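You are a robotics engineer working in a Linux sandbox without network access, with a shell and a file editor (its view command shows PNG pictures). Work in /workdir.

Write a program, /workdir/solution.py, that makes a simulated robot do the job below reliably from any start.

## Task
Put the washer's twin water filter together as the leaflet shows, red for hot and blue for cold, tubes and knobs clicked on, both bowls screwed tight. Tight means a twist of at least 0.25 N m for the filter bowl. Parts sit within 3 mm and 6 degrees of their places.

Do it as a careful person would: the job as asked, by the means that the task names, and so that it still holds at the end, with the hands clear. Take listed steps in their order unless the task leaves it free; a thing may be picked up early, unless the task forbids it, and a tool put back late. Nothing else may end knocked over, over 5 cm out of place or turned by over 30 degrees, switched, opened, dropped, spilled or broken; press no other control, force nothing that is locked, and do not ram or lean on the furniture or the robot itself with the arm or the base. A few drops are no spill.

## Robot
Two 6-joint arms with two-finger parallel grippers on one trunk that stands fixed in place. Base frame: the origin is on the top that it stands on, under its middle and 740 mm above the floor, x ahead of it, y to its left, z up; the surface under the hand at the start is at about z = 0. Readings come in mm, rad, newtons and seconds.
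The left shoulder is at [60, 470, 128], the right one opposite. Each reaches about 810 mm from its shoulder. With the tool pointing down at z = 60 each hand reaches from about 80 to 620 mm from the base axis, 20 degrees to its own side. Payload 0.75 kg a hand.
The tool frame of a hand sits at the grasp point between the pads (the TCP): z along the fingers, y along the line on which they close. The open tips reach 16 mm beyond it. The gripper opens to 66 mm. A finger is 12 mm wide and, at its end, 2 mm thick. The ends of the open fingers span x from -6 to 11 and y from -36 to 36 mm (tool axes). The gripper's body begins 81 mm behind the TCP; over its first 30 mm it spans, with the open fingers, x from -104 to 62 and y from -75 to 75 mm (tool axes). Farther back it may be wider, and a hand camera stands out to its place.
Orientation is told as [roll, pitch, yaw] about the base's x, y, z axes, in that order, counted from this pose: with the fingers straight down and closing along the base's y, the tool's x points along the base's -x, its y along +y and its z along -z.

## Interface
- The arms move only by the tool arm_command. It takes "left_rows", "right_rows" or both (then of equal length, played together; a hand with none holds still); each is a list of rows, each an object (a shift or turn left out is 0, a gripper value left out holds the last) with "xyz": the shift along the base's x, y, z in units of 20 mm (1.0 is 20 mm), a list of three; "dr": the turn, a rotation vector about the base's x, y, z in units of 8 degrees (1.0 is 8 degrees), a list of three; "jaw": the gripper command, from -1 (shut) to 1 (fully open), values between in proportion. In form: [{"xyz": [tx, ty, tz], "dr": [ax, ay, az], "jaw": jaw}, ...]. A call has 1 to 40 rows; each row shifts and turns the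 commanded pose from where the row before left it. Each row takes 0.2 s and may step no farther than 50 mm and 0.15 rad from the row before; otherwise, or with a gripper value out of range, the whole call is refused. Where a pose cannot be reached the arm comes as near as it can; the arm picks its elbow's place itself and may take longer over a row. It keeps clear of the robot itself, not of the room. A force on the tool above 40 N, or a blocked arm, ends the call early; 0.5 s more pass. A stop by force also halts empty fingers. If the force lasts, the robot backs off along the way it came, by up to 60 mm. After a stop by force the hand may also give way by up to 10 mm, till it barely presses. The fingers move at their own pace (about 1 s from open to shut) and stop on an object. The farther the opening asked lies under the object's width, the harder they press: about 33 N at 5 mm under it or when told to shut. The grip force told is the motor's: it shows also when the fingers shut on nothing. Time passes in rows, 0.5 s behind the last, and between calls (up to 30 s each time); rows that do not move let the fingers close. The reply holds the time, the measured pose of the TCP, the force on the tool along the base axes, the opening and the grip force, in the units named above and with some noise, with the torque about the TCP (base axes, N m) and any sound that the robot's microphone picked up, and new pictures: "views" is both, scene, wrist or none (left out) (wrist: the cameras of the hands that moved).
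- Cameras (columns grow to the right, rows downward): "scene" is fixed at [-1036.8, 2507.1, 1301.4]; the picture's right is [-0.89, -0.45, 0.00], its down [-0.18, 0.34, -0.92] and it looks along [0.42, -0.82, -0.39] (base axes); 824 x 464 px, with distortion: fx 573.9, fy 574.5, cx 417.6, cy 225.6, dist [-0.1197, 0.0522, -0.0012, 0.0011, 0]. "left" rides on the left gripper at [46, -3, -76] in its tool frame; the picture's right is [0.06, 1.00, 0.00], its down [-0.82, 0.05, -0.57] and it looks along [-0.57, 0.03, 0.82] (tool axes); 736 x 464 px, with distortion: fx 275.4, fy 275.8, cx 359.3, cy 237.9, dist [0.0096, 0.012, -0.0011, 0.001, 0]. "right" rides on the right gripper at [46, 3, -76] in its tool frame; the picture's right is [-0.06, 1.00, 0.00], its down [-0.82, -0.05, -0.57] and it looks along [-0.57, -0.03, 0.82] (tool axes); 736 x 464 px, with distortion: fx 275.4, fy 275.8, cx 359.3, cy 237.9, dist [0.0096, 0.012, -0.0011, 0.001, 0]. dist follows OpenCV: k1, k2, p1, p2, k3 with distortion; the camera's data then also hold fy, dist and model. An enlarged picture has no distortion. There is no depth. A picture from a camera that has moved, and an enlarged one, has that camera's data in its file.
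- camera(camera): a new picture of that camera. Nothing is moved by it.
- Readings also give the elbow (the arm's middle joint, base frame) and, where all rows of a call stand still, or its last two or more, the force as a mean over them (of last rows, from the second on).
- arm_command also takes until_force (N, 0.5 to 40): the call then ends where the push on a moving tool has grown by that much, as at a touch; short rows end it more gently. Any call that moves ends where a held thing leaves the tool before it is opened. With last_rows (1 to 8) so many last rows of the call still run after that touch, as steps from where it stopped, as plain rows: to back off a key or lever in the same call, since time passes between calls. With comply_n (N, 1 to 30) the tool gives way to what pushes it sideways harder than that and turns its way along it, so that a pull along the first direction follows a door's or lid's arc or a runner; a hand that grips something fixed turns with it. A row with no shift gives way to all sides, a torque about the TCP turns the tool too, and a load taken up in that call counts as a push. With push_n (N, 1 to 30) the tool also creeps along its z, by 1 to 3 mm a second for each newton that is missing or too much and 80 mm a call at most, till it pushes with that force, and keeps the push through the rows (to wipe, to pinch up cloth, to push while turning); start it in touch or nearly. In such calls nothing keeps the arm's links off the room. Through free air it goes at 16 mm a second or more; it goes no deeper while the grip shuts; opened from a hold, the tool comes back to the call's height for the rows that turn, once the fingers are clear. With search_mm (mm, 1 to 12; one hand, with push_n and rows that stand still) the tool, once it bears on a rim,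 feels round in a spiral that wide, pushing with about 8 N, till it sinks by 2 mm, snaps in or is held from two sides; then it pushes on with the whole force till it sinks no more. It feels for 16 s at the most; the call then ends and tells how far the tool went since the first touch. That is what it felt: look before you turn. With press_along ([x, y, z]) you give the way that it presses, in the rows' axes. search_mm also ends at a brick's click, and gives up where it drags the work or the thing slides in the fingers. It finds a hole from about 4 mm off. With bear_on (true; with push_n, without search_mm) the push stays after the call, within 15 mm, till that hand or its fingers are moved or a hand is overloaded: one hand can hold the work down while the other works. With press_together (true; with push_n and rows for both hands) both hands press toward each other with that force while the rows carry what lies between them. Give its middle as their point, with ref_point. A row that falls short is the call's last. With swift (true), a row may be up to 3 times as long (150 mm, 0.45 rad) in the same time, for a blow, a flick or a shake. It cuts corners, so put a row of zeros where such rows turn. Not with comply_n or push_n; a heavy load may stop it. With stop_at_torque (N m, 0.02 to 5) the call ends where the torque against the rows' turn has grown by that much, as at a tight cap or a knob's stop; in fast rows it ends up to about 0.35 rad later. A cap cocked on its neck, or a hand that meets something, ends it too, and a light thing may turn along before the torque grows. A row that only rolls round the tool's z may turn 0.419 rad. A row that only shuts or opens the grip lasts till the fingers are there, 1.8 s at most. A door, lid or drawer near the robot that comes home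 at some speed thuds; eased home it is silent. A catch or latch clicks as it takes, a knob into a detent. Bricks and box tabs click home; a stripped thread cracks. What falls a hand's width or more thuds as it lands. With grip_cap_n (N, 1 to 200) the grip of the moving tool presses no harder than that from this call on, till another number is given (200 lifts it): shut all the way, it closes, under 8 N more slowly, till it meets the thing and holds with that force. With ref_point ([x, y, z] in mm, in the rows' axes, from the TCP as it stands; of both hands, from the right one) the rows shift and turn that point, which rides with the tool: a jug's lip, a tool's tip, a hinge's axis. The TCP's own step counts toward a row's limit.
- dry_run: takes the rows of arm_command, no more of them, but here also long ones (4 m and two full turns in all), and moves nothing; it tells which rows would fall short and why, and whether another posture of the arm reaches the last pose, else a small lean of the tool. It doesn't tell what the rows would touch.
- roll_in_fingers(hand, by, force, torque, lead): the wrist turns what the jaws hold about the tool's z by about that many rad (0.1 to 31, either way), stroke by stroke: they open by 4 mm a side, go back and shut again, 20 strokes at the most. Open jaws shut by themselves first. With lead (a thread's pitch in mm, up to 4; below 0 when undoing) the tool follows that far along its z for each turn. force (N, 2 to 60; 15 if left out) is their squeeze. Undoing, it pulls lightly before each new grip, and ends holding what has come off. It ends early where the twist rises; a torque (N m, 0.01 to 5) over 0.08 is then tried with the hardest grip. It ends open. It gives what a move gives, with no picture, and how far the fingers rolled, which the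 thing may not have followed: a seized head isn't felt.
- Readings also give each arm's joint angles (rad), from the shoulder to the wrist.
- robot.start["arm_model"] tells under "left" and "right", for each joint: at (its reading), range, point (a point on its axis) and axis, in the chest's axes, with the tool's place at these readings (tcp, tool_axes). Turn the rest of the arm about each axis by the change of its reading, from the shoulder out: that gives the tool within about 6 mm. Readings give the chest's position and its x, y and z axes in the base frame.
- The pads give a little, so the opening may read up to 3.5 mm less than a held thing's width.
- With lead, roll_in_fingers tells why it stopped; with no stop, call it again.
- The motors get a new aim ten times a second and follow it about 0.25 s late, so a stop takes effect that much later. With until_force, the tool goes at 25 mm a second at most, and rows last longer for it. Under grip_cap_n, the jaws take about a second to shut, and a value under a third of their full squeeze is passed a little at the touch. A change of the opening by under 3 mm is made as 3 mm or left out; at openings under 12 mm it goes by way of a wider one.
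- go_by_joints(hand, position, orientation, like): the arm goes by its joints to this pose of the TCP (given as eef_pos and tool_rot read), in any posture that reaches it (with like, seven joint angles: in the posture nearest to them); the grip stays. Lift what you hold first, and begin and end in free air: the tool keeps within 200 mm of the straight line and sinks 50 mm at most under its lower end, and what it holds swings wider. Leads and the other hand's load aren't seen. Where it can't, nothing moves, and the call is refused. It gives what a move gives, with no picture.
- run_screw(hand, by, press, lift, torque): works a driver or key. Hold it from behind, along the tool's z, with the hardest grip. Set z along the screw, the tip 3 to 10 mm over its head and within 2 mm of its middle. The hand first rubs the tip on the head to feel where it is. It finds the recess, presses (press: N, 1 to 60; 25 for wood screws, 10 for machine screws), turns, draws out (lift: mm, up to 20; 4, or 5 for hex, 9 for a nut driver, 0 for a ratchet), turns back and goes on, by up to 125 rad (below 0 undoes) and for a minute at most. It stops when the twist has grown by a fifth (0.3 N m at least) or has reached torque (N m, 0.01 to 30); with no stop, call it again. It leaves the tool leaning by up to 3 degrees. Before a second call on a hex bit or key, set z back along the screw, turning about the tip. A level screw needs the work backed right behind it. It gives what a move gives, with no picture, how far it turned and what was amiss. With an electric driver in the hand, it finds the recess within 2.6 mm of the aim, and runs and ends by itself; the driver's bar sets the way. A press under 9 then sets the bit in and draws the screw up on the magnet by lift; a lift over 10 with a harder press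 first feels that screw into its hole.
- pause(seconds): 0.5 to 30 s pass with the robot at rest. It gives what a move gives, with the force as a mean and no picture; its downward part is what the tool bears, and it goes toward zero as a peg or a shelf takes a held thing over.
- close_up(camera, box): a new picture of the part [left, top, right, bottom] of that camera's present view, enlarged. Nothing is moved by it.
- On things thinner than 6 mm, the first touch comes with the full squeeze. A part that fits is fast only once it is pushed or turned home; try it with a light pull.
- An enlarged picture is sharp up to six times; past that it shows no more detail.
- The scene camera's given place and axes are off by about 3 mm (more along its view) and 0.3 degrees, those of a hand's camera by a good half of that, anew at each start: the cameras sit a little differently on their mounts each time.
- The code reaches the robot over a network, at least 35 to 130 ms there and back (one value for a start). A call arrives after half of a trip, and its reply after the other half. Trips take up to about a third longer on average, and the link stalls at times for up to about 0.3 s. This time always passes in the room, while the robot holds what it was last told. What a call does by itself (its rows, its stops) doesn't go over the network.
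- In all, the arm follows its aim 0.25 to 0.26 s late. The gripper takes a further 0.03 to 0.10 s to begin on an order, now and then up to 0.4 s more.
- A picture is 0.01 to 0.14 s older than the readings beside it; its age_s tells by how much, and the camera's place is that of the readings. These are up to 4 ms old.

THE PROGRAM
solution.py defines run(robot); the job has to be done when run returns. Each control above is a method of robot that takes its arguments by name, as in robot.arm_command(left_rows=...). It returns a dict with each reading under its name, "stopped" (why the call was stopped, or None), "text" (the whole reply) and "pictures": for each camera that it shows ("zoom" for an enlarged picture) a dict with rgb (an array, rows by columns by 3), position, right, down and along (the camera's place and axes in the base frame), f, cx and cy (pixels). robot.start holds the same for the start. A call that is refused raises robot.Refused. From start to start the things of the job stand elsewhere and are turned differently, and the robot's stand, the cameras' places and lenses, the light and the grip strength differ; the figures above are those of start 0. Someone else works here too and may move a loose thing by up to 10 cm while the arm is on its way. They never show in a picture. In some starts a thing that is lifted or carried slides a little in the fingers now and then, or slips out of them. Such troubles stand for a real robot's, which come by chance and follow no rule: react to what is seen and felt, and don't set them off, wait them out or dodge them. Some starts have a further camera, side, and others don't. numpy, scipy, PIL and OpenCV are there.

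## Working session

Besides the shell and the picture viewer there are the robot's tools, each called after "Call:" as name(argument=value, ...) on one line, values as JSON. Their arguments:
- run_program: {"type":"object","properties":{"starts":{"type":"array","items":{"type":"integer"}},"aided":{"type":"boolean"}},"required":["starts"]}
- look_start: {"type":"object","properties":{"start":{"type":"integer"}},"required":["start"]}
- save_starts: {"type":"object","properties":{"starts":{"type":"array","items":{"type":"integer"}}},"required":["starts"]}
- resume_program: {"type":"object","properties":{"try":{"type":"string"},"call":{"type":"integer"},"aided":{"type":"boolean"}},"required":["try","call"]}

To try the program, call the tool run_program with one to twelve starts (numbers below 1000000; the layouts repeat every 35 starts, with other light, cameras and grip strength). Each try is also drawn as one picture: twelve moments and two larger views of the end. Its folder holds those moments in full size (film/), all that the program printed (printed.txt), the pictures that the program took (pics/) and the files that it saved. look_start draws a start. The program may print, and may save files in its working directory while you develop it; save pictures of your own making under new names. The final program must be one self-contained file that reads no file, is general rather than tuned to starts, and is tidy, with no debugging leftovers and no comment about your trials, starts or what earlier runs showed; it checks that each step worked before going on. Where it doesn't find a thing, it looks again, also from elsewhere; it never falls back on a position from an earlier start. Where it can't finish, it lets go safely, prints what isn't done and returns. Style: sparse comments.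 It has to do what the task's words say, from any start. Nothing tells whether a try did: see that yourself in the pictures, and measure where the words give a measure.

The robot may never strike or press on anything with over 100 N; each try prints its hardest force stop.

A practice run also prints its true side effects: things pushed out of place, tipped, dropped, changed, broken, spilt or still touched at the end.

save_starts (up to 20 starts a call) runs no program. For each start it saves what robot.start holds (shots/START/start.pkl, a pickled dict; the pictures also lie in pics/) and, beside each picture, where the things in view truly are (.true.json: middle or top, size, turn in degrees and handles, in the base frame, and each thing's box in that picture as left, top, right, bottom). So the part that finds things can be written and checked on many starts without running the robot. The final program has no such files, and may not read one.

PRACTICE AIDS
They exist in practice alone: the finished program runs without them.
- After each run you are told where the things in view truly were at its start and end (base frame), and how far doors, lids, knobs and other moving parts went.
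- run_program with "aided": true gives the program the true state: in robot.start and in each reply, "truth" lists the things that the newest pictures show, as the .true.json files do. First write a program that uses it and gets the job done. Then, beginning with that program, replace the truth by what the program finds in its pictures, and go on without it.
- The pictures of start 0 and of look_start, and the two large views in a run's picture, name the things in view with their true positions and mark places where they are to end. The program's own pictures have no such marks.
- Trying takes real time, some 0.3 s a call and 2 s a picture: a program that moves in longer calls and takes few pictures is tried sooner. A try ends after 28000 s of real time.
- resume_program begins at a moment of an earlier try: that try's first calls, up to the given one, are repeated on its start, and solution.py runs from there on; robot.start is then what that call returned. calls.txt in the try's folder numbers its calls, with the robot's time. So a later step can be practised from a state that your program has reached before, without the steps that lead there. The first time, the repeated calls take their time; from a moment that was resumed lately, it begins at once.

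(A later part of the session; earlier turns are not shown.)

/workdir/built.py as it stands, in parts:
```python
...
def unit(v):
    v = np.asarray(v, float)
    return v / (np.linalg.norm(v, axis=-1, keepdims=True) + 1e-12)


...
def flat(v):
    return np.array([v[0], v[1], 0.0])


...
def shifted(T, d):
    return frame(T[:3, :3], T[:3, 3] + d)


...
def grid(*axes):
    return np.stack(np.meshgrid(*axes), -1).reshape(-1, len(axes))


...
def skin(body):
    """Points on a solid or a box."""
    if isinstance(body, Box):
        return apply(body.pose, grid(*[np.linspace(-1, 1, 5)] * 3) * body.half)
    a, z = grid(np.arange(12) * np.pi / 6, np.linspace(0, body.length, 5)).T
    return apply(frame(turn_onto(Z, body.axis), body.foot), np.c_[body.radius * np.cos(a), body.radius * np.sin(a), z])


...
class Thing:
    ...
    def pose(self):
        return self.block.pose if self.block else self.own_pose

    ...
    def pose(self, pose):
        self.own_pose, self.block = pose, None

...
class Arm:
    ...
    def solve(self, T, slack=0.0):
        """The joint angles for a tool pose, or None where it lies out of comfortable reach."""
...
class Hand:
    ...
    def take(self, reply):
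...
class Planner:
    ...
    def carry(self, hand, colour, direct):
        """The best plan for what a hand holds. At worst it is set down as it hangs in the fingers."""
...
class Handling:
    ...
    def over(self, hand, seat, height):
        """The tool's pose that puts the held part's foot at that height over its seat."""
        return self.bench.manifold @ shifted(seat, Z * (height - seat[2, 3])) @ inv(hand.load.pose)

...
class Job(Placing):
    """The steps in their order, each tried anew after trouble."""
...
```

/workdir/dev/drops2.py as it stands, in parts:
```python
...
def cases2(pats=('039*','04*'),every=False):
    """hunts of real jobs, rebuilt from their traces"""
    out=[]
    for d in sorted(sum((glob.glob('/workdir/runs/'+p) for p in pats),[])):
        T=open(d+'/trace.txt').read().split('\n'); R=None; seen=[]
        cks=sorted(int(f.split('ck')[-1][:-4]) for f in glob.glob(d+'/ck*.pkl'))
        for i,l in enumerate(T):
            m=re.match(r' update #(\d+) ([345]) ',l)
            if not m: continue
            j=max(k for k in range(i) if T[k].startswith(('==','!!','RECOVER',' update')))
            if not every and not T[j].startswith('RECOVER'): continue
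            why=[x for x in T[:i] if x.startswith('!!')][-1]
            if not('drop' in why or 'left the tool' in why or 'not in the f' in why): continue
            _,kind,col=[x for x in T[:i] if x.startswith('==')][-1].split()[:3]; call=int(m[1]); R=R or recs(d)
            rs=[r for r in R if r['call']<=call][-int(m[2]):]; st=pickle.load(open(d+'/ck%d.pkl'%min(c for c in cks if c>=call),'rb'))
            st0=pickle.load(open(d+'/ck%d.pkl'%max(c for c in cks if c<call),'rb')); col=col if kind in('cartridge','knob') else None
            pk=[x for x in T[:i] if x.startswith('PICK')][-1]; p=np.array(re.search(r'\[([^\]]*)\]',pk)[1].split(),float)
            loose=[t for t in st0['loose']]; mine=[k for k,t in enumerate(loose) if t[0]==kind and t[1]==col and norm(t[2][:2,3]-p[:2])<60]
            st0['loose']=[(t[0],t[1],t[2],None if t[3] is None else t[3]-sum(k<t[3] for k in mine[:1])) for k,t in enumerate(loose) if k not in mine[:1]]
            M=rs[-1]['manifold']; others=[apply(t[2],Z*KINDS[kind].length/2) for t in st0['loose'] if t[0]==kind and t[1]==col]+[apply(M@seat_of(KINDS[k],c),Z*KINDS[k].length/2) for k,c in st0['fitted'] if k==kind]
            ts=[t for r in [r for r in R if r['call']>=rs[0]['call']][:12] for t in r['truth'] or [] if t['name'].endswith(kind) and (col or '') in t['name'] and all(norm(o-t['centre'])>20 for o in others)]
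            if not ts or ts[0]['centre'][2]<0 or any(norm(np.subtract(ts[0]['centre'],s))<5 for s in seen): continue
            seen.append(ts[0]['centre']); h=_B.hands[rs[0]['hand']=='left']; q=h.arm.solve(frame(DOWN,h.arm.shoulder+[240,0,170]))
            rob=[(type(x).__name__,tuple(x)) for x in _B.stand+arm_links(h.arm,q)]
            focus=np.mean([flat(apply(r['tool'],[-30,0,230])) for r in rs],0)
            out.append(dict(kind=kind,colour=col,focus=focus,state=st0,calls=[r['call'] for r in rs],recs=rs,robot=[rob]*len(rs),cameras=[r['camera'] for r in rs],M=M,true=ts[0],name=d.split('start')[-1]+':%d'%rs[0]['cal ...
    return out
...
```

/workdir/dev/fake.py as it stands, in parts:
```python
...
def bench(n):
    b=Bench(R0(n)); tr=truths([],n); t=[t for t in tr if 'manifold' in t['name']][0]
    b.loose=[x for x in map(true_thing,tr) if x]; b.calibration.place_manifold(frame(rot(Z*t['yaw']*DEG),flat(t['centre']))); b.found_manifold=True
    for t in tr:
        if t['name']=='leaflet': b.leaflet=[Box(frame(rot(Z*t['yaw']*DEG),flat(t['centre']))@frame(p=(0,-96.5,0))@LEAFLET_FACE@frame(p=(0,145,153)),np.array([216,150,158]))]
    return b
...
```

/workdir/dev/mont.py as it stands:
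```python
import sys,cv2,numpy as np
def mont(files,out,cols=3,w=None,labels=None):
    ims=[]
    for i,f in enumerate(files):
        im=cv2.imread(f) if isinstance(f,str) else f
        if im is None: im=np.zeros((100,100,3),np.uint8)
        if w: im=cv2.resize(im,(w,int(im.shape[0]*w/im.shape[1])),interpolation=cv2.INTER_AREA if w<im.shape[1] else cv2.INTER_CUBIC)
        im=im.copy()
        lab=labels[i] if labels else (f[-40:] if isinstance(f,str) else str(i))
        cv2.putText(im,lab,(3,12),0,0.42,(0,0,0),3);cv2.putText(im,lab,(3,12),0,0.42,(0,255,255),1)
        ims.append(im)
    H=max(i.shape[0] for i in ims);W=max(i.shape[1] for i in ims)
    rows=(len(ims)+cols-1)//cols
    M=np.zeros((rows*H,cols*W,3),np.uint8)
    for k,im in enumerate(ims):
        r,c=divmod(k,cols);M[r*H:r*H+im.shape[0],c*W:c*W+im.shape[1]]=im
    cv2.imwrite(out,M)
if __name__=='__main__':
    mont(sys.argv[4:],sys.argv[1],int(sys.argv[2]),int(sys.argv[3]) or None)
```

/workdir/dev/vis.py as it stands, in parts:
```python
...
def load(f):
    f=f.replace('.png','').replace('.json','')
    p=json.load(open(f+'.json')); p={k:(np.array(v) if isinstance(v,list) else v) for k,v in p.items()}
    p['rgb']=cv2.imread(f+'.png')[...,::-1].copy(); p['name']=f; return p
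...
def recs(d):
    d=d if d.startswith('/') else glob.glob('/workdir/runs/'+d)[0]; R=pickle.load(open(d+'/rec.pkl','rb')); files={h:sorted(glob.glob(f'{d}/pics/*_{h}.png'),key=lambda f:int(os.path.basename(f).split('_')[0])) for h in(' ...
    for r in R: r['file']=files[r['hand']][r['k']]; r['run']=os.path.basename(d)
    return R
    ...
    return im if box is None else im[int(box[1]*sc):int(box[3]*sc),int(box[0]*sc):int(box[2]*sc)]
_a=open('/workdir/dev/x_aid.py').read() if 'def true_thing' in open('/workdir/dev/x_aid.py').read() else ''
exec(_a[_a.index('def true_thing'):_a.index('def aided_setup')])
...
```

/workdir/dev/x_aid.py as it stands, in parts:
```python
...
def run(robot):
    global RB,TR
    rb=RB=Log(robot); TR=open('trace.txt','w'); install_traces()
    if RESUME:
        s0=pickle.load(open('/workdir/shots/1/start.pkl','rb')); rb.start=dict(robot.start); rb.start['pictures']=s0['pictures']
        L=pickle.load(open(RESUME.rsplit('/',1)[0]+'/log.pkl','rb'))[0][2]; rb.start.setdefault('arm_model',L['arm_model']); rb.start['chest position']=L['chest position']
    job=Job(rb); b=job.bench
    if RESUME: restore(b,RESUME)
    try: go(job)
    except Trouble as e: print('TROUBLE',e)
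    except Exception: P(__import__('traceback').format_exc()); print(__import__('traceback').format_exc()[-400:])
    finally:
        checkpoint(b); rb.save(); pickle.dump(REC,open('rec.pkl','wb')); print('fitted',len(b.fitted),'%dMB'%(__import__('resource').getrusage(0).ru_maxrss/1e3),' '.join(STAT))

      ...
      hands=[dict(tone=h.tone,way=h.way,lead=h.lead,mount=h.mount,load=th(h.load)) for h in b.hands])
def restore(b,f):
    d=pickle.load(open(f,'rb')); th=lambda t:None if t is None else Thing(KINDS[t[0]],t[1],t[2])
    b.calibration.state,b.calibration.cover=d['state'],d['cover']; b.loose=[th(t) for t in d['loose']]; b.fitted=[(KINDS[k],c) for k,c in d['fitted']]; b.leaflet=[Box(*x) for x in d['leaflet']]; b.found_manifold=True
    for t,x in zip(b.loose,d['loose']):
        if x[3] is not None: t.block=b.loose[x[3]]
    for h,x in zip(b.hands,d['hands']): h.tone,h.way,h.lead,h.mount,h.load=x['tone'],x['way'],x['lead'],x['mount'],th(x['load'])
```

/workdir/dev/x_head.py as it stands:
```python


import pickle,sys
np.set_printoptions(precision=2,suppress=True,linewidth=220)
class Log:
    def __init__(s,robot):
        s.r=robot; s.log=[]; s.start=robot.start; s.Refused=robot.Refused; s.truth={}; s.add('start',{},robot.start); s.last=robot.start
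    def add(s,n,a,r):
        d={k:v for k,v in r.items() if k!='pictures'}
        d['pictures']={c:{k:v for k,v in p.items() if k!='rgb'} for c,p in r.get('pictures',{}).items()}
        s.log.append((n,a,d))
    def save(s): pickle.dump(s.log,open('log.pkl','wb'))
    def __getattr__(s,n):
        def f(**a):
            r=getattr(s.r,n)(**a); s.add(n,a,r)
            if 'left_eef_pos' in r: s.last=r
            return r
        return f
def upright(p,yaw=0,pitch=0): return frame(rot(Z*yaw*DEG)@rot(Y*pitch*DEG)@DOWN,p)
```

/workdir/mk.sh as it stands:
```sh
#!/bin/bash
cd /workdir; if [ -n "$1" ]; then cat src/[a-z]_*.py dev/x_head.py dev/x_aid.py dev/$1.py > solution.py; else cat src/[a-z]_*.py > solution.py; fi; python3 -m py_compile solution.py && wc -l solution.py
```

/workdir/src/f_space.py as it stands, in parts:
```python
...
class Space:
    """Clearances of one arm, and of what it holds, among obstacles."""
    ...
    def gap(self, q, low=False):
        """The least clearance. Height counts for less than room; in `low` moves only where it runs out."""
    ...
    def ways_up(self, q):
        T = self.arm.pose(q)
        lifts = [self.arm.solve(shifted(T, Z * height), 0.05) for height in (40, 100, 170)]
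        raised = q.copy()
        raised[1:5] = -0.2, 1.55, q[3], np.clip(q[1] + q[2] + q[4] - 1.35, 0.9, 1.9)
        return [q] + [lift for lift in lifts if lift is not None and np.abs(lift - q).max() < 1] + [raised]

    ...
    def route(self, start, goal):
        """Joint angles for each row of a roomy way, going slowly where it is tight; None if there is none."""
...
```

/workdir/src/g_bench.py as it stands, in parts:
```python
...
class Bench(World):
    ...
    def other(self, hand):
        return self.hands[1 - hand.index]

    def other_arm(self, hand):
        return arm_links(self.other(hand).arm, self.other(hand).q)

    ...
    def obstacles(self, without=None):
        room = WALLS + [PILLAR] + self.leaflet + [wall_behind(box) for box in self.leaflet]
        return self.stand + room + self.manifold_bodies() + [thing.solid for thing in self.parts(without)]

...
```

```bash
cd /workdir/dev && export OMP_NUM_THREADS=1 && (python3 fake.py $(seq 0 2 34) > /tmp/f0.txt 2>&1 & python3 fake.py $(seq 1 2 34) > /tmp/f1.txt 2>&1; wait); cat /tmp/f0.txt /tmp/f1.txt | sort -n | cut -c1-210
```

```text
0 s:L30>(78)L0(6) s:R0(10) t:L0(-7) t:R0(-7) c:R0>(67)L0(-7) c:L15(12) b:L60>(87)L0(-7) b:R60>(73)R0(-7) k:? k:R0(2) 12s
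1 s:L0(8) s:R0(6) t:L0(-7) t:R0(-7) c:[0.63]R15(47) c:L15(11) b:L45>(55)L0(-7) b:R60>(64)R0(-7) k:L0(-6) k:R0(-6) 10s
2 s:L0(6) s:R0(6) t:L0(-7) t:R0(-7) c:R0>(86)L0(-7) c:L15(12) b:L60>(63)L0(-7) b:R45>(55)R0(-7) k:L0(11) k:R0(-6) 11s
3 s:R0(7) s:? t:R0(-6) t:L0(-6) c:R0(-6) c:L0(-6) b:R90_(133)R45>(56)R0(-6) b:L45>(61)[0.84]L0(-6) k:L15>(70)R0(0) k:R15>(75)L0(0) 35s
4 s:L0(6) s:R0(6) t:L0(-7) t:R0(-7) c:L45>(67)L0(-7) c:[0.87]L15(17) b:L90_(136)L45>(54)L0(-7) b:R60>(74)[0.75]R0(-5) k:L0(-6) k:R0(-6) 20s
5 s:L0(6) s:R0(7) t:L0(-7) t:R0(-6) c:[0.79]R15(21) c:L15(11) b:L60>(71)L0(-7) b:R60>(58)R0(-6) k:L0(-5) k:R0(-6) 8s
6 s:R0(7) s:L0(7) t:R0(-6) t:L0(-6) c:R0(-6) c:[0.75]L0(8) b:R45>(58)R0(-6) b:L45>(82)[0.65]L0(4) k:L0>(56)R0(-5) k:R0>(59)L0(-4) 12s
7 s:L0(6) s:L15(29) t:L0(-7) t:R0(-7) c:R0>(67)L0(-7) c:L15(12) b:L60>(64)L0(-7) b:L45>(93)[0.78]R0(-6) k:L0(-5) k:R0(-6) 12s
8 s:L0(7) s:R0(6) t:L0(-7) t:R0(-7) c:[0.79]R15(26) c:R15(9) b:R60>(76)[0.84]L0(-7) b:R60>(68)R0(-7) k:L0(-6) k:R0(-6) 10s
9 s:L0(6) s:[0.85]R0(13) t:L0(-7) t:R15(9) c:L0(-5) c:[0.76]L0(7) b:L45>(58)L0(-7) b:R45>(88)[0.65]L0(4) k:L30(40) k:R0(4) 10s
10 s:L0(7) s:R0(6) t:L0(-6) t:R0(-7) c:[0.80]R0(3) c:L0>(84)R0(-6) b:L0(-6) b:R105_(119)R60>(57)R0(-7) k:L0(-5) k:R15(12) 12s
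11 s:L0(6) s:R0(6) t:L0(-6) t:R0(-7) c:[0.73]R0(11) c:[0.72]L15(38) b:L105_(123)L60>(58)L0(-7) b:R60>(73)R0(-7) k:L0(-7) k:R15(20) 14s
12 s:L0(6) s:R0(6) t:L0(-7) t:R0(-7) c:[0.83]R15(17) c:L15(11) b:L45>(59)L0(-7) b:R60>(77)R0(-7) k:L0(-5) k:R15(14) 9s
13 s:R0(8) s:? t:L0(-7) t:R0(-7) c:L15(12) c:[0.61]L15(49) b:L45>(70)L0(-7) b:R60>(87)R0(-7) k:? k:R0(-6) 7s
14 s:L0(7) s:R15(25) t:L0(-6) t:R0(-7) c:[0.71]R15(35) c:L15(11) b:L60>(58)L0(-6) b:R60>(61)R0(-7) k:L0(-6) k:R0(-6) 7s
15 s:L0(6) s:R15(26) t:L0(-7) t:R0(0) c:[0.87]R15(19) c:[0.79]L15(23) b:L60>(60)L0(-7) b:R60>(62)R0(-7) k:L0(-5) k:R0(-6) 8s
16 s:L0(7) s:R0(17) t:L0(-7) t:R0(-7) c:[0.85]R15(18) c:L0>(54)R0(-7) b:R90_(144)R60>(75)[0.89]L0(-7) b:R60>(75)R0(-7) k:L0(-6) k:R0(-6) 15s
17 s:L0(6) s:R0(6) t:L0(-7) t:R0(-7) c:R0>(65)L0(-6) c:[0.76]L0(8) b:L90_(119)L60>(57)L0(-7) b:R60>(65)[0.75]R0(-4) k:L0(-6) k:R0(-6) 23s
18 s:L0(6) s:R15(27) t:R0(-5) t:? c:L0(-7) c:L0>(87)R0(-3) b:L60>(57)L0(-7) b:R60>(67)R0(-5) k:L0(-6) k:? 10s
19 s:L0(6) s:R0(6) t:L0(-7) t:R0(-7) c:[0.76]R0(8) c:L0>(61)R0(-7) b:L60>(104)[0.66]R0(4) b:R60>(59)R0(-7) k:L0(-6) k:R0(-6) 9s
20 s:L0(9) s:L0(7) t:R0(-7) t:L0(-6) c:R0(-7) c:L0(-6) b:L45>(119)R15>(50)R0(-7) b:L60>(58)L0(-6) k:L15>(90)R0(4) k:R0>(102)L0(7) 16s
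21 s:R0(15) s:? t:R0(-6) t:L0(-7) c:R0(-6) c:L0(-7) b:R45>(57)R0(-6) b:L60>(65)L0(-7) k:L0>(117)R0(0) k:[0.78]R0(8) 9s
22 s:R15>(69)L0(8) s:L0(16) t:[0.90]R30(32) t:L0(-4) c:R0>(57)L0(-5) c:L0(1) b:R45>(71)L0(-5) b:R45>(71)L0(-4) k:L0(-5) k:R0>(59)L0(-3) 10s
23 s:[0.82]R15(37) s:? t:L0(-7) t:R0(-7) c:[0.85]L0(-3) c:L15>(73)R15(9) b:L60>(94)[0.78]L0(-6) b:R60>(79)[0.60]R0(7) k:L0(-4) k:R0(-6) 7s
24 s:L0(6) s:R0(6) t:L0(-7) t:R0(-7) c:R15(10) c:R15(9) b:R45>(61)R0(-5) b:R60>(89)R0(-7) k:? k:? 6s
25 s:L0(6) s:? t:L0(-7) t:[0.86]R0(-4) c:R0>(53)L0(-7) c:[0.84]L0(0) b:L90_(120)L60>(59)L0(-7) b:R60>(103)[0.75]L0(-3) k:L0(-6) k:R0(1) 14s
26 s:L0(14) s:R0(6) t:L0(-7) t:R0(-7) c:[0.86]R15(20) c:[0.77]L15(30) b:L60>(65)L0(-6) b:R60>(67)R0(-7) k:L0(-4) k:R0(-5) 9s
27 s:R0(9) s:[0.89]L15(41) t:R0(-5) t:[0.76]L15(23) c:R0(-5) c:R15(12) b:R60>(70)R0(-5) b:R60>(73)R0(-4) k:L15>(68)R0(-1) k:R0(-4) 9s
28 s:L0(8) s:L0(7) t:R0(-6) t:L0(-6) c:R0(-6) c:L0(-6) b:L45>(135)R0(-6) b:L60>(76)L0(-6) k:[0.73]L0(24) k:L15(9) 9s
29 s:R0(7) s:? t:[0.88]R0(-5) t:L0(-6) c:R15(10) c:L0(-6) b:L45>(96)[0.58]L0(12) b:L60>(65)L0(-5) k:? k:R0>(52)L0(-4) 8s
30 s:L0(7) s:R0(8) t:L0(-6) t:R0(-5) c:[0.72]R15(29) c:L0(-7) b:L90_(125)L60>(62)[0.73]L0(-2) b:R60>(134)[0.60]R0(9) k:L0(-4) k:R0(-5) 23s
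31 s:R0(7) s:L0(6) t:R0(-6) t:L0(-6) c:R15(9) c:L15(10) b:L60>(60)L0(-5) b:L45>(58)L0(-6) k:L0(6) k:R0>(74)L0(-6) 9s
32 s:R0(7) s:L0(7) t:R0(-6) t:L0(-6) c:R0(-5) c:L0(-6) b:L60>(122)R15>(47)R0(-6) b:L45>(56)L0(-6) k:L15>(112)R0(5) k:L45>(71)L0(-5) 23s
33 s:L0(8) s:? t:R0(-6) t:L0(-6) c:R15(11) c:L0(-6) b:R60>(120)L105_(130)[0.75]L0(-2) b:L60>(58)L0(-6) k:L15>(71)R0(5) k:R0>(74)L0(-2) 22s
34 s:L0(6) s:R0(6) t:L0(-7) t:R0(-7) c:R0>(65)L0(-7) c:[0.83]L15(19) b:L105_(123)L60>(57)L0(-7) b:R60>(64)R0(-7) k:L0(-6) k:R0(-4) 16s
```

```bash
cd /workdir; awk '/== tube/{exit} 1' runs/046_start401/trace.txt | grep -v -E '^  (roll|foot|steer)' | cut -c1-170 | sed -n '8,120p'
```

```text
  letgo #71 R[-58.   0.  61.]/10
  after R[-58.1  -1.   45. ]/0
 inspect #77 seal 0.64/107 high 0.2 R[-58.1  -1.   45. ]/0
== seal blue #79 t138
PICK #79 seal right [ 194. -385.    5.] tilt 0 grip 0
 update #82 1 cse:0.74 missing []
 sight #82 seal 0.84/178 [ 194.76 -384.46    7.5 ] T[ 188 -385    5]/0
 sight #84 seal 0.84/162 [ 195.68 -384.4     7.  ] T[ 188 -385    5]/0
 load #90 0.85/97 [  3.44 -26.1   17.23] [ 0. -0. -1.] w 3.4
  letgo #120 R[58. -1. 59.]/10
  after R[58. -0. 56.]/14
 inspect #126 seal 0.66/126 high 10.8 R[58. -0. 56.]/14
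 push_home #127
  press 12 z71.4 #144 t211 F [-1.8, 0.1, 13.7] Tz -0.03 w 52.0 0.0 
 inspect #155 seal 0.68/137 high 11.4 R[58. -0. 56.]/17
 push_home #156
  press 22 z70.1 #170 t245 F [-4.0, -4.9, 23.7] Tz -0.13 w 52.4 1.2 
 inspect #181 seal 0.74/131 high 10.6 R[58. -0. 55.]/17
 push_home #182
  press 22 z69.5 #200 t283 F [-4.0, -3.4, 23.3] Tz -0.13 w 52.4 0.6 
 inspect #210 seal 0.71/139 high 11.3 R[58. -0. 55.]/17
 push_home #211
  press 22 z69.4 #229 t318 F [-4.8, -3.6, 24.7] Tz -0.17 w 52.4 1.3 
== seal blue #234 t330
 take_over #234
 inspect #239 seal 0.72/127 high 9.4 R[58. -0. 55.]/17
 push_home #240
  press 12 z69.4 #260 t356 F [-2.9, -1.4, 14.1] Tz -0.04 w 52.4 0.7 
 inspect #271 seal 0.71/136 high 10.9 R[58. -0. 55.]/17
 take_up #272
!! follow #287 stopped in row 3 (right hand): the held thing left the tool; the commanded pose is now the measured one
RECOVER #287
 hunt #303 seal 5 [('0.71', array([299., -80.,  57.]), 26, 'T[295 -79  55]/18')]
 update #303 5 cbl:0.94 ckn:0.92 cca:0.74 ckn:0.96 cca:0.69 cbo:0.85 cse:0.69 cse:0.66 cse:0.67 cse:0.57 cse:0.69 cse:0.57 cse:0.46 missing []
== seal blue #303 t415
 take_over #303
 inspect #309 seal 0.70/129 high 9.8 R[58. -0. 55.]/18
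 push_home #310
  press 12 z70.1 #329 t452 F [-0.3, 0.5, 14.7] Tz -0.03 w 52.0 0.3 
 inspect #340 seal 0.69/138 high 11.6 R[58. -0. 56.]/18
 take_up #341
== seal blue #354 t487
 load #355 0.30/113 [  4.   -26.6   17.56] [ 0.  0. -1.] w 4.8
SET #355 [ 120. -100.    0.] 1.0
 load #357 0.42/114 [  4.   -26.6   17.56] [ 0.  0. -1.] w 4.8
  press 3 z30.1 #359 t497 F [-0.2, 1.9, 3.1] Tz 0.01 w 4.4 16.8 
  letgo #360 R[58. -0. 56.]/18
  after R[  69.8 -179.5    5. ]/0
 sight #364 seal 0.89/169 [118.81 -97.75   5.09] T[116 -97   5]/0
== seal blue #365 t504
PICK #365 seal right [119. -98.   5.] tilt 1 grip 0
 update #367 1 cbl:1.00 ckn:0.97 cse:0.78 missing []
 sight #367 seal 0.80/178 [118.67 -98.2    5.38] T[116 -97   5]/0
 sight #369 seal 0.84/153 [118.92 -98.14   5.17] T[116 -97   5]/0
 sight #371 seal 0.84/157 [118.79 -98.25   5.26] T[116 -97   5]/0
 load #377 0.99/99 [ 3.99 26.03 16.03] [ 0.01  0.01 -1.  ] w 3.7
  letgo #401 R[58. -0. 58.]/11
  after R[58.1  1.  45. ]/0
 inspect #407 seal 0.68/87 high 0.6 R[58.1  1.  45. ]/0
```

```bash
cd /workdir && cp -r src backup/src_047 && ./mk.sh all
```

```text
2329 solution.py
```

Call:
run_program(starts=[438,444,446,433,449,423,448,451], aided=true)

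```text
start 438: the program ran to its end; ended at 930 s after 587 calls; force stops 0; side effects: none; picture: runs/047_start438/film.png
truly, at the start (base frame, mm): filter manifold middle [132.0, -62.0, 31.0], turned -94.0 degrees; bowl seal middle [48.0, 267.0, 5.0], turned -75.0 degrees; red cartridge middle [246.0, 18.0, 34.0], turned -48.0 degrees; bowl seal middle [-69.0, -86.0, 5.0], turned 77.0 degrees; blue cartridge middle [141.0, 275.0, 34.0], turned -111.0 degrees; filter bowl middle [251.0, 178.0, 28.0], turned 68.0 degrees; red valve knob middle [72.0, 162.0, 11.0], turned 73.0 degrees; strainer tube middle [307.0, -257.0, 42.0], turned -95.0 degrees; filter bowl middle [272.0, -102.0, 28.0], turned 22.0 degrees; blue valve knob middle [216.0, -428.0, 11.0], turned -141.0 degrees; leaflet middle [478.0, -80.0, 133.0], turned -97.0 degrees; holder block middle [307.0, -257.0, 11.0], turned -95.0 degrees; holder block middle [231.0, 322.0, 11.0], turned -123.0 degrees
truly, at the end (base frame, mm): filter manifold middle [131.0, -60.0, 31.0], turned -94.0 degrees; bowl seal middle [135.0, -2.0, 44.0], turned -30.0 degrees; red cartridge middle [135.0, -3.0, 74.0], turned -45.0 degrees; blue cartridge middle [127.0, -118.0, 74.0], turned -81.0 degrees; strainer tube middle [136.0, -2.0, 82.0], turned -136.0 degrees; filter bowl middle [136.0, -2.0, 94.0], turned -37.0 degrees; red valve knob middle [141.0, 68.0, 57.0], turned 68.0 degrees; strainer tube middle [127.0, -118.0, 82.0], turned -110.0 degrees; filter bowl middle [127.0, -118.0, 94.0], turned 168.0 degrees; blue valve knob middle [122.0, -187.0, 57.0], turned 146.0 degrees; holder block middle [307.0, -258.0, 11.0], turned -95.0 degrees
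fitted 10 229MB s high14 +push_home s t t c c c +push_home b b b b k k +search

start 444: the program ran to its end; ended at 898 s after 608 calls; force stops 0; side effects: none; picture: runs/047_start444/film.png
truly, at the start (base frame, mm): filter manifold middle [200.0, -90.0, 31.0], turned -91.0 degrees; bowl seal middle [136.0, 299.0, 5.0], turned -20.0 degrees; red cartridge middle [204.0, -339.0, 34.0], turned 65.0 degrees; bowl seal middle [-19.0, -219.0, 5.0], turned -46.0 degrees; blue cartridge middle [323.0, 48.0, 34.0], turned -171.0 degrees; strainer tube middle [349.0, 293.0, 42.0], turned -56.0 degrees; filter bowl middle [356.0, -58.0, 28.0], turned 48.0 degrees; red valve knob middle [261.0, 152.0, 11.0], turned -20.0 degrees; strainer tube middle [377.0, -416.0, 42.0], turned -58.0 degrees; filter bowl middle [335.0, -241.0, 28.0], turned -124.0 degrees; blue valve knob middle [223.0, -462.0, 11.0], turned -74.0 degrees; holder block middle [377.0, -416.0, 11.0], turned -58.0 degrees; holder block middle [349.0, 293.0, 11.0], turned -56.0 degrees; leaflet middle [553.0, -125.0, 133.0], turned -90.0 degrees
truly, at the end (base frame, mm): filter manifold middle [199.0, -86.0, 31.0], turned -90.0 degrees; bowl seal middle [198.0, -29.0, 44.0], turned -15.0 degrees; red cartridge middle [199.0, -29.0, 74.0], turned 38.0 degrees; bowl seal middle [198.0, -143.0, 44.0], turned -64.0 degrees; blue cartridge middle [199.0, -144.0, 74.0], turned -160.0 degrees; strainer tube middle [199.0, -28.0, 82.0], turned -58.0 degrees; filter bowl middle [199.0, -28.0, 94.0], turned -66.0 degrees; red valve knob middle [200.0, 42.0, 57.0], turned -52.0 degrees; strainer tube middle [198.0, -144.0, 82.0], turned -30.0 degrees; filter bowl middle [198.0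, -144.0, 94.0], turned 52.0 degrees; blue valve knob middle [198.0, -214.0, 57.0], turned 20.0 degrees; holder block middle [376.0, -416.0, 11.0], turned -58.0 degrees; holder block middle [349.0, 293.0, 11.0], turned -56.0 degrees
fitted 10 229MB s s s high12 +push_home t +push_home t +push_home c c b b b b k k

start 446: the program ran to its end; ended at 894 s after 548 calls; force stops 0; side effects: none; picture: runs/047_start446/film.png
truly, at the start (base frame, mm): filter manifold middle [265.0, 2.0, 31.0], turned -72.0 degrees; bowl seal middle [81.0, 316.0, 5.0], turned -127.0 degrees; red cartridge middle [410.0, -327.0, 34.0], turned 137.0 degrees; bowl seal middle [317.0, -433.0, 5.0], turned -88.0 degrees; blue cartridge middle [314.0, 288.0, 34.0], turned 125.0 degrees; strainer tube middle [238.0, 237.0, 42.0], turned -90.0 degrees; filter bowl middle [477.0, 259.0, 28.0], turned 152.0 degrees; red valve knob middle [18.0, 130.0, 11.0], turned -15.0 degrees; strainer tube middle [292.0, -270.0, 42.0], turned -108.0 degrees; filter bowl middle [55.0, -190.0, 28.0], turned 24.0 degrees; blue valve knob middle [205.0, -276.0, 11.0], turned 141.0 degrees; leaflet middle [504.0, -58.0, 133.0], turned -87.0 degrees; holder block middle [292.0, -270.0, 11.0], turned -108.0 degrees; holder block middle [238.0, 237.0, 11.0], turned -90.0 degrees
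truly, at the end (base frame, mm): filter manifold middle [263.0, -1.0, 31.0], turned -72.0 degrees; bowl seal middle [246.0, 55.0, 44.0], turned 6.0 degrees; red cartridge middle [245.0, 55.0, 74.0], turned -165.0 degrees; blue cartridge middle [281.0, -56.0, 74.0], turned -140.0 degrees; strainer tube middle [246.0, 54.0, 82.0], turned -82.0 degrees; filter bowl middle [246.0, 54.0, 94.0], turned -58.0 degrees; red valve knob middle [224.0, 121.0, 57.0], turned -136.0 degrees; strainer tube middle [281.0, -56.0, 82.0], turned -89.0 degrees; filter bowl middle [281.0, -56.0, 94.0], turned 85.0 degrees; blue valve knob middle [302.0, -123.0, 57.0], turned -143.0 degrees; holder block middle [291.0, -270.0, 11.0], turned -108.0 degrees; holder block middle [237.0, 237.0, 11.0], turned -90.0 degrees
fitted 10 231MB s s high13 +push_home t t c c b b b b k k

start 433: the program ran to its end; ended at 910 s after 573 calls; force stops 0; side effects: none; picture: runs/047_start433/film.png
truly, at the start (base frame, mm): filter manifold middle [255.0, -20.0, 31.0], turned -90.0 degrees; bowl seal middle [95.0, 56.0, 5.0], turned -178.0 degrees; red cartridge middle [364.0, -59.0, 34.0], turned 83.0 degrees; bowl seal middle [290.0, -287.0, 5.0], turned 7.0 degrees; blue cartridge middle [248.0, 267.0, 34.0], turned -42.0 degrees; strainer tube middle [364.0, 344.0, 42.0], turned -98.0 degrees; filter bowl middle [23.0, 167.0, 28.0], turned 32.0 degrees; red valve knob middle [133.0, 196.0, 11.0], turned 77.0 degrees; filter bowl middle [376.0, 100.0, 28.0], turned -156.0 degrees; blue valve knob middle [439.0, -303.0, 11.0], turned 149.0 degrees; holder block middle [215.0, -386.0, 11.0], turned -108.0 degrees; leaflet middle [545.0, 86.0, 133.0], turned -91.0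 degrees; holder block middle [364.0, 344.0, 11.0], turned -98.0 degrees
truly, at the end (base frame, mm): filter manifold middle [254.0, -20.0, 31.0], turned -90.0 degrees; bowl seal middle [255.0, 39.0, 44.0], turned -173.0 degrees; red cartridge middle [254.0, 37.0, 74.0], turned 49.0 degrees; bowl seal middle [255.0, -77.0, 44.0], turned -8.0 degrees; blue cartridge middle [255.0, -79.0, 74.0], turned 95.0 degrees; strainer tube middle [254.0, 38.0, 82.0], turned -125.0 degrees; filter bowl middle [254.0, -78.0, 94.0], turned -20.0 degrees; red valve knob middle [254.0, 108.0, 57.0], turned 61.0 degrees; strainer tube middle [254.0, -78.0, 82.0], turned -85.0 degrees; filter bowl middle [254.0, 38.0, 94.0], turned -158.0 degrees; blue valve knob middle [254.0, -148.0, 57.0], turned -148.0 degrees; holder block middle [215.0, -385.0, 11.0], turned -108.0 degrees; holder block middle [363.0, 344.0, 11.0], turned -98.0 degrees
fitted 10 231MB s s t t +push_home c c b !the bowl has not stayed where it was put#306 b b !no free way#412 b b k k

start 449: the program ran to its end; ended at 939 s after 638 calls; force stops 0; side effects: none; picture: runs/047_start449/film.png
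truly, at the start (base frame, mm): filter manifold middle [316.0, 64.0, 31.0], turned 72.0 degrees; red cartridge middle [343.0, -243.0, 34.0], turned -92.0 degrees; bowl seal middle [276.0, -447.0, 5.0], turned 164.0 degrees; blue cartridge middle [120.0, 209.0, 34.0], turned 56.0 degrees; strainer tube middle [285.0, 359.0, 42.0], turned -70.0 degrees; filter bowl middle [478.0, 345.0, 28.0], turned -123.0 degrees; strainer tube middle [399.0, -387.0, 42.0], turned -60.0 degrees; filter bowl middle [53.0, -259.0, 28.0], turned 178.0 degrees; blue valve knob middle [234.0, -198.0, 11.0], turned -147.0 degrees; leaflet middle [554.0, 41.0, 133.0], turned -85.0 degrees; holder block middle [399.0, -387.0, 11.0], turned -60.0 degrees; holder block middle [285.0, 359.0, 11.0], turned -70.0 degrees
truly, at the end (base frame, mm): filter manifold middle [318.0, 64.0, 31.0], turned 71.0 degrees; bowl seal middle [338.0, 118.0, 44.0], turned 29.0 degrees; red cartridge middle [300.0, 10.0, 74.0], turned -31.0 degrees; blue cartridge middle [337.0, 119.0, 74.0], turned -5.0 degrees; strainer tube middle [337.0, 119.0, 82.0], turned 174.0 degrees; filter bowl middle [337.0, 119.0, 94.0], turned -130.0 degrees; strainer tube middle [299.0, 9.0, 82.0], turned 27.0 degrees; filter bowl middle [299.0, 9.0, 94.0], turned -43.0 degrees; blue valve knob middle [360.0, 185.0, 57.0], turned -137.0 degrees; holder block middle [284.0, 360.0, 11.0], turned -70.0 degrees; holder block middle [397.0, -387.0, 11.0], turned -60.0 degrees
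fitted 10 227MB s +push_home s t t +search c high5 +push_home high4 +push_home c b b b b k k k

start 423: the program ran to its end; ended at 1011 s after 616 calls; force stops 0; side effects: none; picture: runs/047_start423/film.png
truly, at the start (base frame, mm): filter manifold middle [266.0, -40.0, 31.0], turned 91.0 degrees; red cartridge middle [249.0, -407.0, 34.0], turned 164.0 degrees; bowl seal middle [334.0, -265.0, 5.0], turned -13.0 degrees; blue cartridge middle [366.0, 398.0, 34.0], turned 7.0 degrees; strainer tube middle [445.0, 405.0, 42.0], turned -83.0 degrees; filter bowl middle [394.0, 140.0, 28.0], turned -165.0 degrees; strainer tube middle [247.0, -265.0, 42.0], turned -111.0 degrees; filter bowl middle [410.0, 13.0, 28.0], turned -127.0 degrees; blue valve knob middle [577.0, -243.0, 11.0], turned -82.0 degrees; leaflet middle [615.0, 112.0, 133.0], turned -85.0 degrees; holder block middle [247.0, -265.0, 11.0], turned -111.0 degrees; holder block middle [445.0, 405.0, 11.0], turned -83.0 degrees
truly, at the end (base frame, mm): filter manifold middle [267.0, -40.0, 31.0], turned 91.0 degrees; bowl seal middle [267.0, 17.0, 44.0], turned -108.0 degrees; red cartridge middle [267.0, -97.0, 74.0], turned -99.0 degrees; bowl seal middle [269.0, -98.0, 44.0], turned 101.0 degrees; blue cartridge middle [266.0, 19.0, 74.0], turned -87.0 degrees; strainer tube middle [266.0, 18.0, 82.0], turned 166.0 degrees; filter bowl middle [266.0, 18.0, 94.0], turned 1.0 degrees; red valve knob middle [268.0, -168.0, 57.0], turned 23.0 degrees; strainer tube middle [267.0, -98.0, 82.0], turned -36.0 degrees; filter bowl middle [267.0, -98.0, 94.0], turned -33.0 degrees; blue valve knob middle [265.0, 88.0, 57.0], turned 169.0 degrees; holder block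 middle [446.0, 405.0, 11.0], turned -83.0 degrees; holder block middle [247.0, -265.0, 11.0], turned -111.0 degrees
fitted 10 231MB s +push_home s t t +search c c b b b b !the bowl is not where it was#398 b b k k k k

start 448: the program ran to its end; ended at 1297 s after 797 calls; force stops 0; side effects: none; picture: runs/047_start448/film.png
truly, at the start (base frame, mm): filter manifold middle [175.0, 50.0, 31.0], turned 95.0 degrees; bowl seal middle [281.0, 465.0, 5.0], turned -167.0 degrees; red cartridge middle [282.0, -205.0, 34.0], turned -9.0 degrees; bowl seal middle [404.0, 111.0, 5.0], turned 91.0 degrees; blue cartridge middle [311.0, 7.0, 34.0], turned -111.0 degrees; strainer tube middle [439.0, 349.0, 42.0], turned -69.0 degrees; filter bowl middle [152.0, 298.0, 28.0], turned 157.0 degrees; red valve knob middle [424.0, 271.0, 11.0], turned 60.0 degrees; strainer tube middle [377.0, -181.0, 42.0], turned -113.0 degrees; filter bowl middle [307.0, 170.0, 28.0], turned 160.0 degrees; blue valve knob middle [384.0, -7.0, 11.0], turned -108.0 degrees; holder block middle [377.0, -181.0, 11.0], turned -113.0 degrees; leaflet middle [576.0, 27.0, 133.0], turned -94.0 degrees; holder block middle [439.0, 349.0, 11.0], turned -69.0 degrees
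truly, at the end (base frame, mm): filter manifold middle [175.0, 48.0, 31.0], turned 95.0 degrees; bowl seal middle [170.0, 106.0, 44.0], turned 61.0 degrees; red cartridge middle [180.0, -9.0, 74.0], turned 55.0 degrees; bowl seal middle [180.0, -9.0, 44.0], turned -74.0 degrees; blue cartridge middle [169.0, 105.0, 74.0], turned -153.0 degrees; strainer tube middle [170.0, 106.0, 82.0], turned -174.0 degrees; filter bowl middle [170.0, 106.0, 94.0], turned 144.0 degrees; red valve knob middle [297.0, 22.0, 11.0], turned 162.0 degrees; strainer tube middle [180.0, -10.0, 82.0], turned -10.0 degrees; filter bowl middle [180.0, -10.0, 94.0], turned -49.0 degrees; blue valve knob middle [384.0, -7.0, 11.0], turned -108.0 degrees; holder block middle [439.0, 349.0, 11.0], turned -69.0 degrees; holder block middle [377.0, -180.0, 11.0], turned -113.0 degrees
Stopped: no free way. Not done: knob (red), knob (blue)
fitted 8 275MB s !stopped in row 3 (left hand): the held thing left the tool; the comman#51 s high9 +push_home s high7 +push_home t t +search c c b b b b k !no free way#547 k !no free way#563 k !no free way#578 k !no free way#593 k !no free way#608 k !no free way#623 k !no free way#638 k !no free way#653 k !no free way#668 k !no free way#683 k !no free way#698 k !no free way#713 k !no free way#728 k !no free way#743 k !no free way#758 k !no free way#773

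start 451: the program ran to its end; ended at 1039 s after 610 calls; force stops 0; side effects: none; picture: runs/047_start451/film.png
truly, at the start (base frame, mm): filter manifold middle [118.0, 115.0, 31.0], turned 90.0 degrees; bowl seal middle [331.0, 158.0, 5.0], turned -60.0 degrees; red cartridge middle [305.0, -106.0, 34.0], turned -1.0 degrees; bowl seal middle [169.0, -116.0, 5.0], turned 162.0 degrees; blue cartridge middle [83.0, 326.0, 34.0], turned 11.0 degrees; strainer tube middle [304.0, 442.0, 42.0], turned -73.0 degrees; filter bowl middle [258.0, 323.0, 28.0], turned 31.0 degrees; red valve knob middle [356.0, 312.0, 11.0], turned 100.0 degrees; strainer tube middle [361.0, -208.0, 42.0], turned -57.0 degrees; filter bowl middle [313.0, 5.0, 28.0], turned -121.0 degrees; blue valve knob middle [348.0, -335.0, 11.0], turned 172.0 degrees; holder block middle [361.0, -208.0, 11.0], turned -57.0 degrees; leaflet middle [594.0, 191.0, 133.0], turned -91.0 degrees; holder block middle [304.0, 442.0, 11.0], turned -73.0 degrees
truly, at the end (base frame, mm): filter manifold middle [118.0, 115.0, 31.0], turned 90.0 degrees; bowl seal middle [119.0, 172.0, 44.0], turned -143.0 degrees; red cartridge middle [118.0, 58.0, 74.0], turned 105.0 degrees; bowl seal middle [120.0, 57.0, 44.0], turned -132.0 degrees; blue cartridge middle [119.0, 173.0, 74.0], turned -34.0 degrees; strainer tube middle [118.0, 173.0, 82.0], turned 166.0 degrees; filter bowl middle [118.0, 173.0, 94.0], turned -81.0 degrees; red valve knob middle [118.0, -13.0, 57.0], turned 4.0 degrees; strainer tube middle [118.0, 57.0, 82.0], turned 26.0 degrees; filter bowl middle [118.0, 57.0, 94.0], turned -100.0 degrees; blue valve knob middle [119.0, 243.0, 57.0], turned 173.0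 degrees; holder block middle [304.0, 441.0, 11.0], turned -73.0 degrees; holder block middle [360.0, -209.0, 11.0], turned -57.0 degrees
fitted 10 346MB s s !stopped in row 8 (left hand): the held thing left the tool; the comman#97 s t t +search c !stopped in row 4 (right hand): the held thing left the tool; the comma#236 c c c b b b b k k k
```

```bash
cd /workdir; grep -E '^(==|!!|RECOVER|PICK|SET| hunt| update| take_over| inspect| push_| take_up|  SOUND| load|DROP| sight|  foot)' runs/047_start448/trace.txt | awk '/== knob/{f=1} f' | cut -c1-200 | head -24;  tail -12 runs/047_start448/trace.txt; echo; grep -E '^(==|!!|RECOVER|PICK|SET| hunt| update| take_over| inspect| push_| take_up|  SOUND| load|DROP| sight)' runs/047_start433/trace.txt | awk '/== bowl/{f=1} /== knob/{exit} f' | cut -c1-200
```

```text
== knob red #538 t837
PICK #538 red knob left [426. 270.  11.] tilt 0 grip 0
 update #540 1 cbl:1.00 ckn:0.94 ckn:0.89 missing []
 sight #540 red knob 0.92/66 [427.03 271.01   9.78] T[424 271  11]/0
 sight #542 red knob 0.88/66 [426.65 271.46  10.14] T[424 271  11]/0
 load #547 0.95/40 [-0.43  0.08 13.39] [ 0.02 -0.   -1.  ] w 34.4
!! travel #547 no free way
RECOVER #547
 update #562 5 cbl:0.90 cbl:1.00 ckn:0.97 missing []
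== knob red #562 t874
 load #563 0.93/39 [-0.44  0.19 13.55] [ 0.03 -0.   -1.  ] w 34.4
!! travel #563 no free way
RECOVER #563
 update #577 5 cbl:0.89 cbl:1.00 ckn:0.98 missing []
== knob red #577 t901
 load #578 0.93/39 [-0.49  0.18 13.63] [ 0.04  0.   -1.  ] w 34.4
!! travel #578 no free way
RECOVER #578
 update #592 5 cbl:0.82 cbl:1.00 ckn:0.98 missing []
== knob red #592 t928
 load #593 0.94/39 [-0.49  0.18 13.66] [ 0.04  0.   -1.  ] w 34.4
!! travel #593 no free way
RECOVER #593
 update #607 5 cbl:0.82 cbl:1.00 ckn:0.98 missing []
!! travel #758 no free way
RECOVER #758
 update #772 5 cbl:0.83 cbl:1.00 ckn:1.00 missing []
== knob red #772 t1250
 load #773 0.94/41 [-0.64  0.23 13.79] [ 0.04  0.02 -1.  ] w 34.4
!! travel #773 no free way
RECOVER #773
 update #787 5 cbl:0.83 cbl:1.00 ckn:1.00 missing []
SET #787 [300.  20.   0.] 1.0
 load #789 0.92/40 [-0.81  0.16 13.85] [ 0.04  0.02 -1.  ] w 34.4
  press 3 z25.1 #791 t1288 F [-1.8, 0.8, 4.8] Tz -0.01 w 34.4 33.2 ['head pan, tilt: [0.274, 0.995]']
 sight #795 red knob 0.87/66 [298.15  20.67  10.42] T[297  22  11]/0

== bowl red #288 t461
PICK #288 bowl left [370. 100.  28.] tilt 89 grip 45
 update #290 1 ckn:0.66 cbo:0.79 missing []
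 sight #290 bowl 0.77/184 [371.33  98.86  28.95] T[376 100  28]/90
 sight #292 bowl 0.85/185 [370.94  97.31  29.38] T[376 100  28]/90
 load #297 0.59/165 [-1.69 -0.51  9.8 ] [ 0.72  0.01 -0.7 ] w 54.8
SET #297 [260. 240.   0.] 1.0
 load #299 0.53/149 [-1.94 -0.28  9.9 ] [ 0.71  0.01 -0.7 ] w 54.8
 sight #305 bowl 0.37/181 [259.44 239.48  45.56] T[267 240  46]/0
!! set_down #306 the bowl has not stayed where it was put
RECOVER #306
 update #323 5 cbl:0.84 ckn:0.94 cbo:0.83 missing []
== bowl red #323 t523
PICK #323 bowl left [260. 239.  45.] tilt 0 grip 0
 update #325 1 cbl:0.76 ckn:0.73 cbo:0.85 missing []
 sight #325 bowl 0.85/185 [260.28 239.83  45.23] T[267 240  46]/0
 sight #327 bowl 0.86/184 [260.63 239.33  45.72] T[267 240  46]/0
 load #333 0.83/156 [ 0.48  0.59 35.23] [-0.   -0.02 -1.  ] w 54.4
 inspect #398 bowl 0.56/184 high -0.4 R[-58.   0.  94.]/0
== bowl blue #400 t634
PICK #400 bowl right [ 20. 167.  28.] tilt 90 grip 60
 update #403 1 ckn:0.86 cbo:0.69 missing []
 sight #403 bowl 0.69/185 [ 17.07 169.4   28.51] T[ 23 167  28]/90
 sight #405 bowl 0.61/189 [ 16.76 168.69  27.09] T[ 23 167  28]/90
 sight #407 bowl 0.62/184 [ 17.4  169.06  28.5 ] T[ 23 167  28]/90
 load #412 0.57/161 [-13.4   -0.03  18.48] [ 0.84 -0.01 -0.54] w 54.4
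SET #412 [  80. -140.    0.] 1.0
!! travel #412 no free way
RECOVER #412
 update #427 5 cbl:0.95 cbl:0.94 ckn:0.99 missing []
== bowl blue #427 t686
 load #428 0.72/161 [-13.46   0.    17.85] [ 0.86  0.01 -0.52] w 54.4
SET #428 [  20. -160.    0.] 1.0
 load #430 0.84/160 [-13.89  -0.03  17.92] [ 0.86 -0.   -0.52] w 54.4
 sight #436 bowl 0.82/185 [  20.74 -161.28   45.55] T[  26 -162   46]/0
== bowl blue #437 t701
PICK #437 bowl right [  21. -161.   46.] tilt 1 grip 0
 update #439 1 ckn:0.98 cbo:0.71 missing []
 sight #439 bowl 0.73/186 [  21.11 -161.67   44.55] T[  26 -162   46]/0
 sight #441 bowl 0.65/184 [  19.68 -161.48   46.59] T[  26 -162   46]/0
 sight #443 bowl 0.69/184 [  19.53 -161.4    46.88] T[  26 -162   46]/0
 load #448 0.72/154 [-0.47 -0.1  35.27] [ 0.03  0.   -1.  ] w 55.5
 inspect #509 bowl 0.61/183 high -0.4 R[58.  0. 94.]/0
```

```bash
cd /workdir/dev && cat > off.py <<'E'
from vis import *
_a=open('/workdir/dev/x_aid.py').read(); exec(_a[_a.index('def restore'):])
class Dummy:
    class Refused(Exception): pass
def job_at(run,call):
    d=glob.glob('/workdir/runs/'+run)[0]; L=pickle.load(open(d+'/log.pkl','rb')); r=Dummy()
    r.start=dict(L[0][2]); r.start['pictures']=pickle.load(open('/workdir/shots/1/start.pkl','rb'))['pictures']
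    j=Job(r)
    for h in j.bench.hands: h.angles=None; h.take(L[call][2])
    restore(j.bench,d+'/ck%d.pkl'%call); return j,L
E
./r <<'E'
from off import *
j,L=job_at('047_start448',562); b=j.bench; h=b.holder
plan=j.planner.carry(h,'red',True); print(h.name,plan.cost,plan.final,h.pose[:3,3],h.q)
seat=plan.place; entry=h.load.kind.entry; home=unit(flat(h.arm.shoulder-j.over(h,seat,entry)[:3,3]))
sp=Space(h.arm,b.obstacles()+b.other_arm(h),h.opening,skin(h.load.solid))
for nearer,height in list(grid((0,20,40),(150,entry+32)))+list(grid((0,5,10),[entry+10])):
    T=shifted(j.over(h,seat,height),nearer*home); q=h.arm.solve(T,.05)
    print(nearer,height,T[:3,3],T[:3,2],T[:3,0],q,None if q is None else (sp.gap(q),[round(sp.gap(x)) for x in sp.ways_up(q)],sp.route(h.q,q) is not None))
    if q is not None:
        g=[Space(h.arm,[o],h.opening,skin(h.load.solid)).gap(q) for o in sp.obstacles]; k=np.argmin(g); print('    ',g[k],sp.obstacles[k])
print(b.other(h).pose[:3,3])
E
```

```text
left 23.060097329913273 True [458.07 356.57 215.43] [-0.05  0.3   1.3  -0.48  1.76 -0.83]
0.0 150.0 [188.06 -80.73 173.9 ] [ 0.   -0.02 -1.  ] [-0.05 -1.    0.02] None None
20.0 150.0 [183.53 -61.25 173.9 ] [ 0.   -0.02 -1.  ] [-0.05 -1.    0.02] [-1.34  0.75  0.6  -0.01  1.77 -2.86] (np.float64(11.177704483760307), [11, 70], True)
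     11.177704483760307 Solid(foot=array([182.1 , -10.86,  48.5 ]), axis=array([0., 0., 1.]), radius=28.5, length=91.0)
40.0 150.0 [179.   -41.77 173.9 ] [ 0.   -0.02 -1.  ] [-0.05 -1.    0.02] [-1.34  0.62  0.83 -0.01  1.67 -2.86] (np.float64(10.500000001922174), [11, 51, 70], True)
     10.500000001922174 Solid(foot=array([182.1 , -10.86,  48.5 ]), axis=array([0., 0., 1.]), radius=28.5, length=91.0)
0.0 91.0 [188.06 -80.73 114.9 ] [ 0.   -0.02 -1.  ] [-0.05 -1.    0.02] [-1.34  0.83  0.64 -0.01  1.64 -2.86] (np.float64(19.580752459823692), [20, 70], True)
     19.580752459823692 Solid(foot=array([182.1 , -10.86,  48.5 ]), axis=array([0., 0., 1.]), radius=28.5, length=91.0)
20.0 91.0 [183.53 -61.25 114.9 ] [ 0.   -0.02 -1.  ] [-0.05 -1.    0.02] [-1.34  0.71  0.87 -0.01  1.54 -2.86] (np.float64(3.8328941349129906), [4, 4, 70], True)
     3.8328941349129906 Solid(foot=array([182.1 , -10.86,  48.5 ]), axis=array([0., 0., 1.]), radius=28.5, length=91.0)
40.0 91.0 [179.   -41.77 114.9 ] [ 0.   -0.02 -1.  ] [-0.05 -1.    0.02] [-1.34  0.61  1.04 -0.01  1.47 -2.86] (np.float64(-14.831406208116208), [-15, -8, 52, 70], False)
     -14.831406208116208 Solid(foot=array([182.1 , -10.86,  48.5 ]), axis=array([0., 0., 1.]), radius=28.5, length=91.0)
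0.0 69.0 [188.06 -80.73  92.9 ] [ 0.   -0.02 -1.  ] [-0.05 -1.    0.02] [-1.34  0.82  0.73 -0.01  1.56 -2.86] (np.float64(11.622601910307697), [12, 24, 70], True)
     11.622601910307697 Solid(foot=array([182.1 , -10.86,  48.5 ]), axis=array([0., 0., 1.]), radius=28.5, length=91.0)
5.0 69.0 [186.93 -75.86  92.9 ] [ 0.   -0.02 -1.  ] [-0.05 -1.    0.02] [-1.34  0.79  0.79 -0.01  1.54 -2.86] (np.float64(7.234786528218855), [7, 19, 70], True)
     7.234786528218855 Solid(foot=array([182.1 , -10.86,  48.5 ]), axis=array([0., 0., 1.]), radius=28.5, length=91.0)
10.0 69.0 [185.8  -70.99  92.9 ] [ 0.   -0.02 -1.  ] [-0.05 -1.    0.02] [-1.34  0.77  0.84 -0.01  1.51 -2.86] (np.float64(3.0402734789282415), [3, 14, 70], True)
     3.0402734789282415 Solid(foot=array([182.1 , -10.86,  48.5 ]), axis=array([0., 0., 1.]), radius=28.5, length=91.0)
[ 294.27 -470.07  307.52]
```

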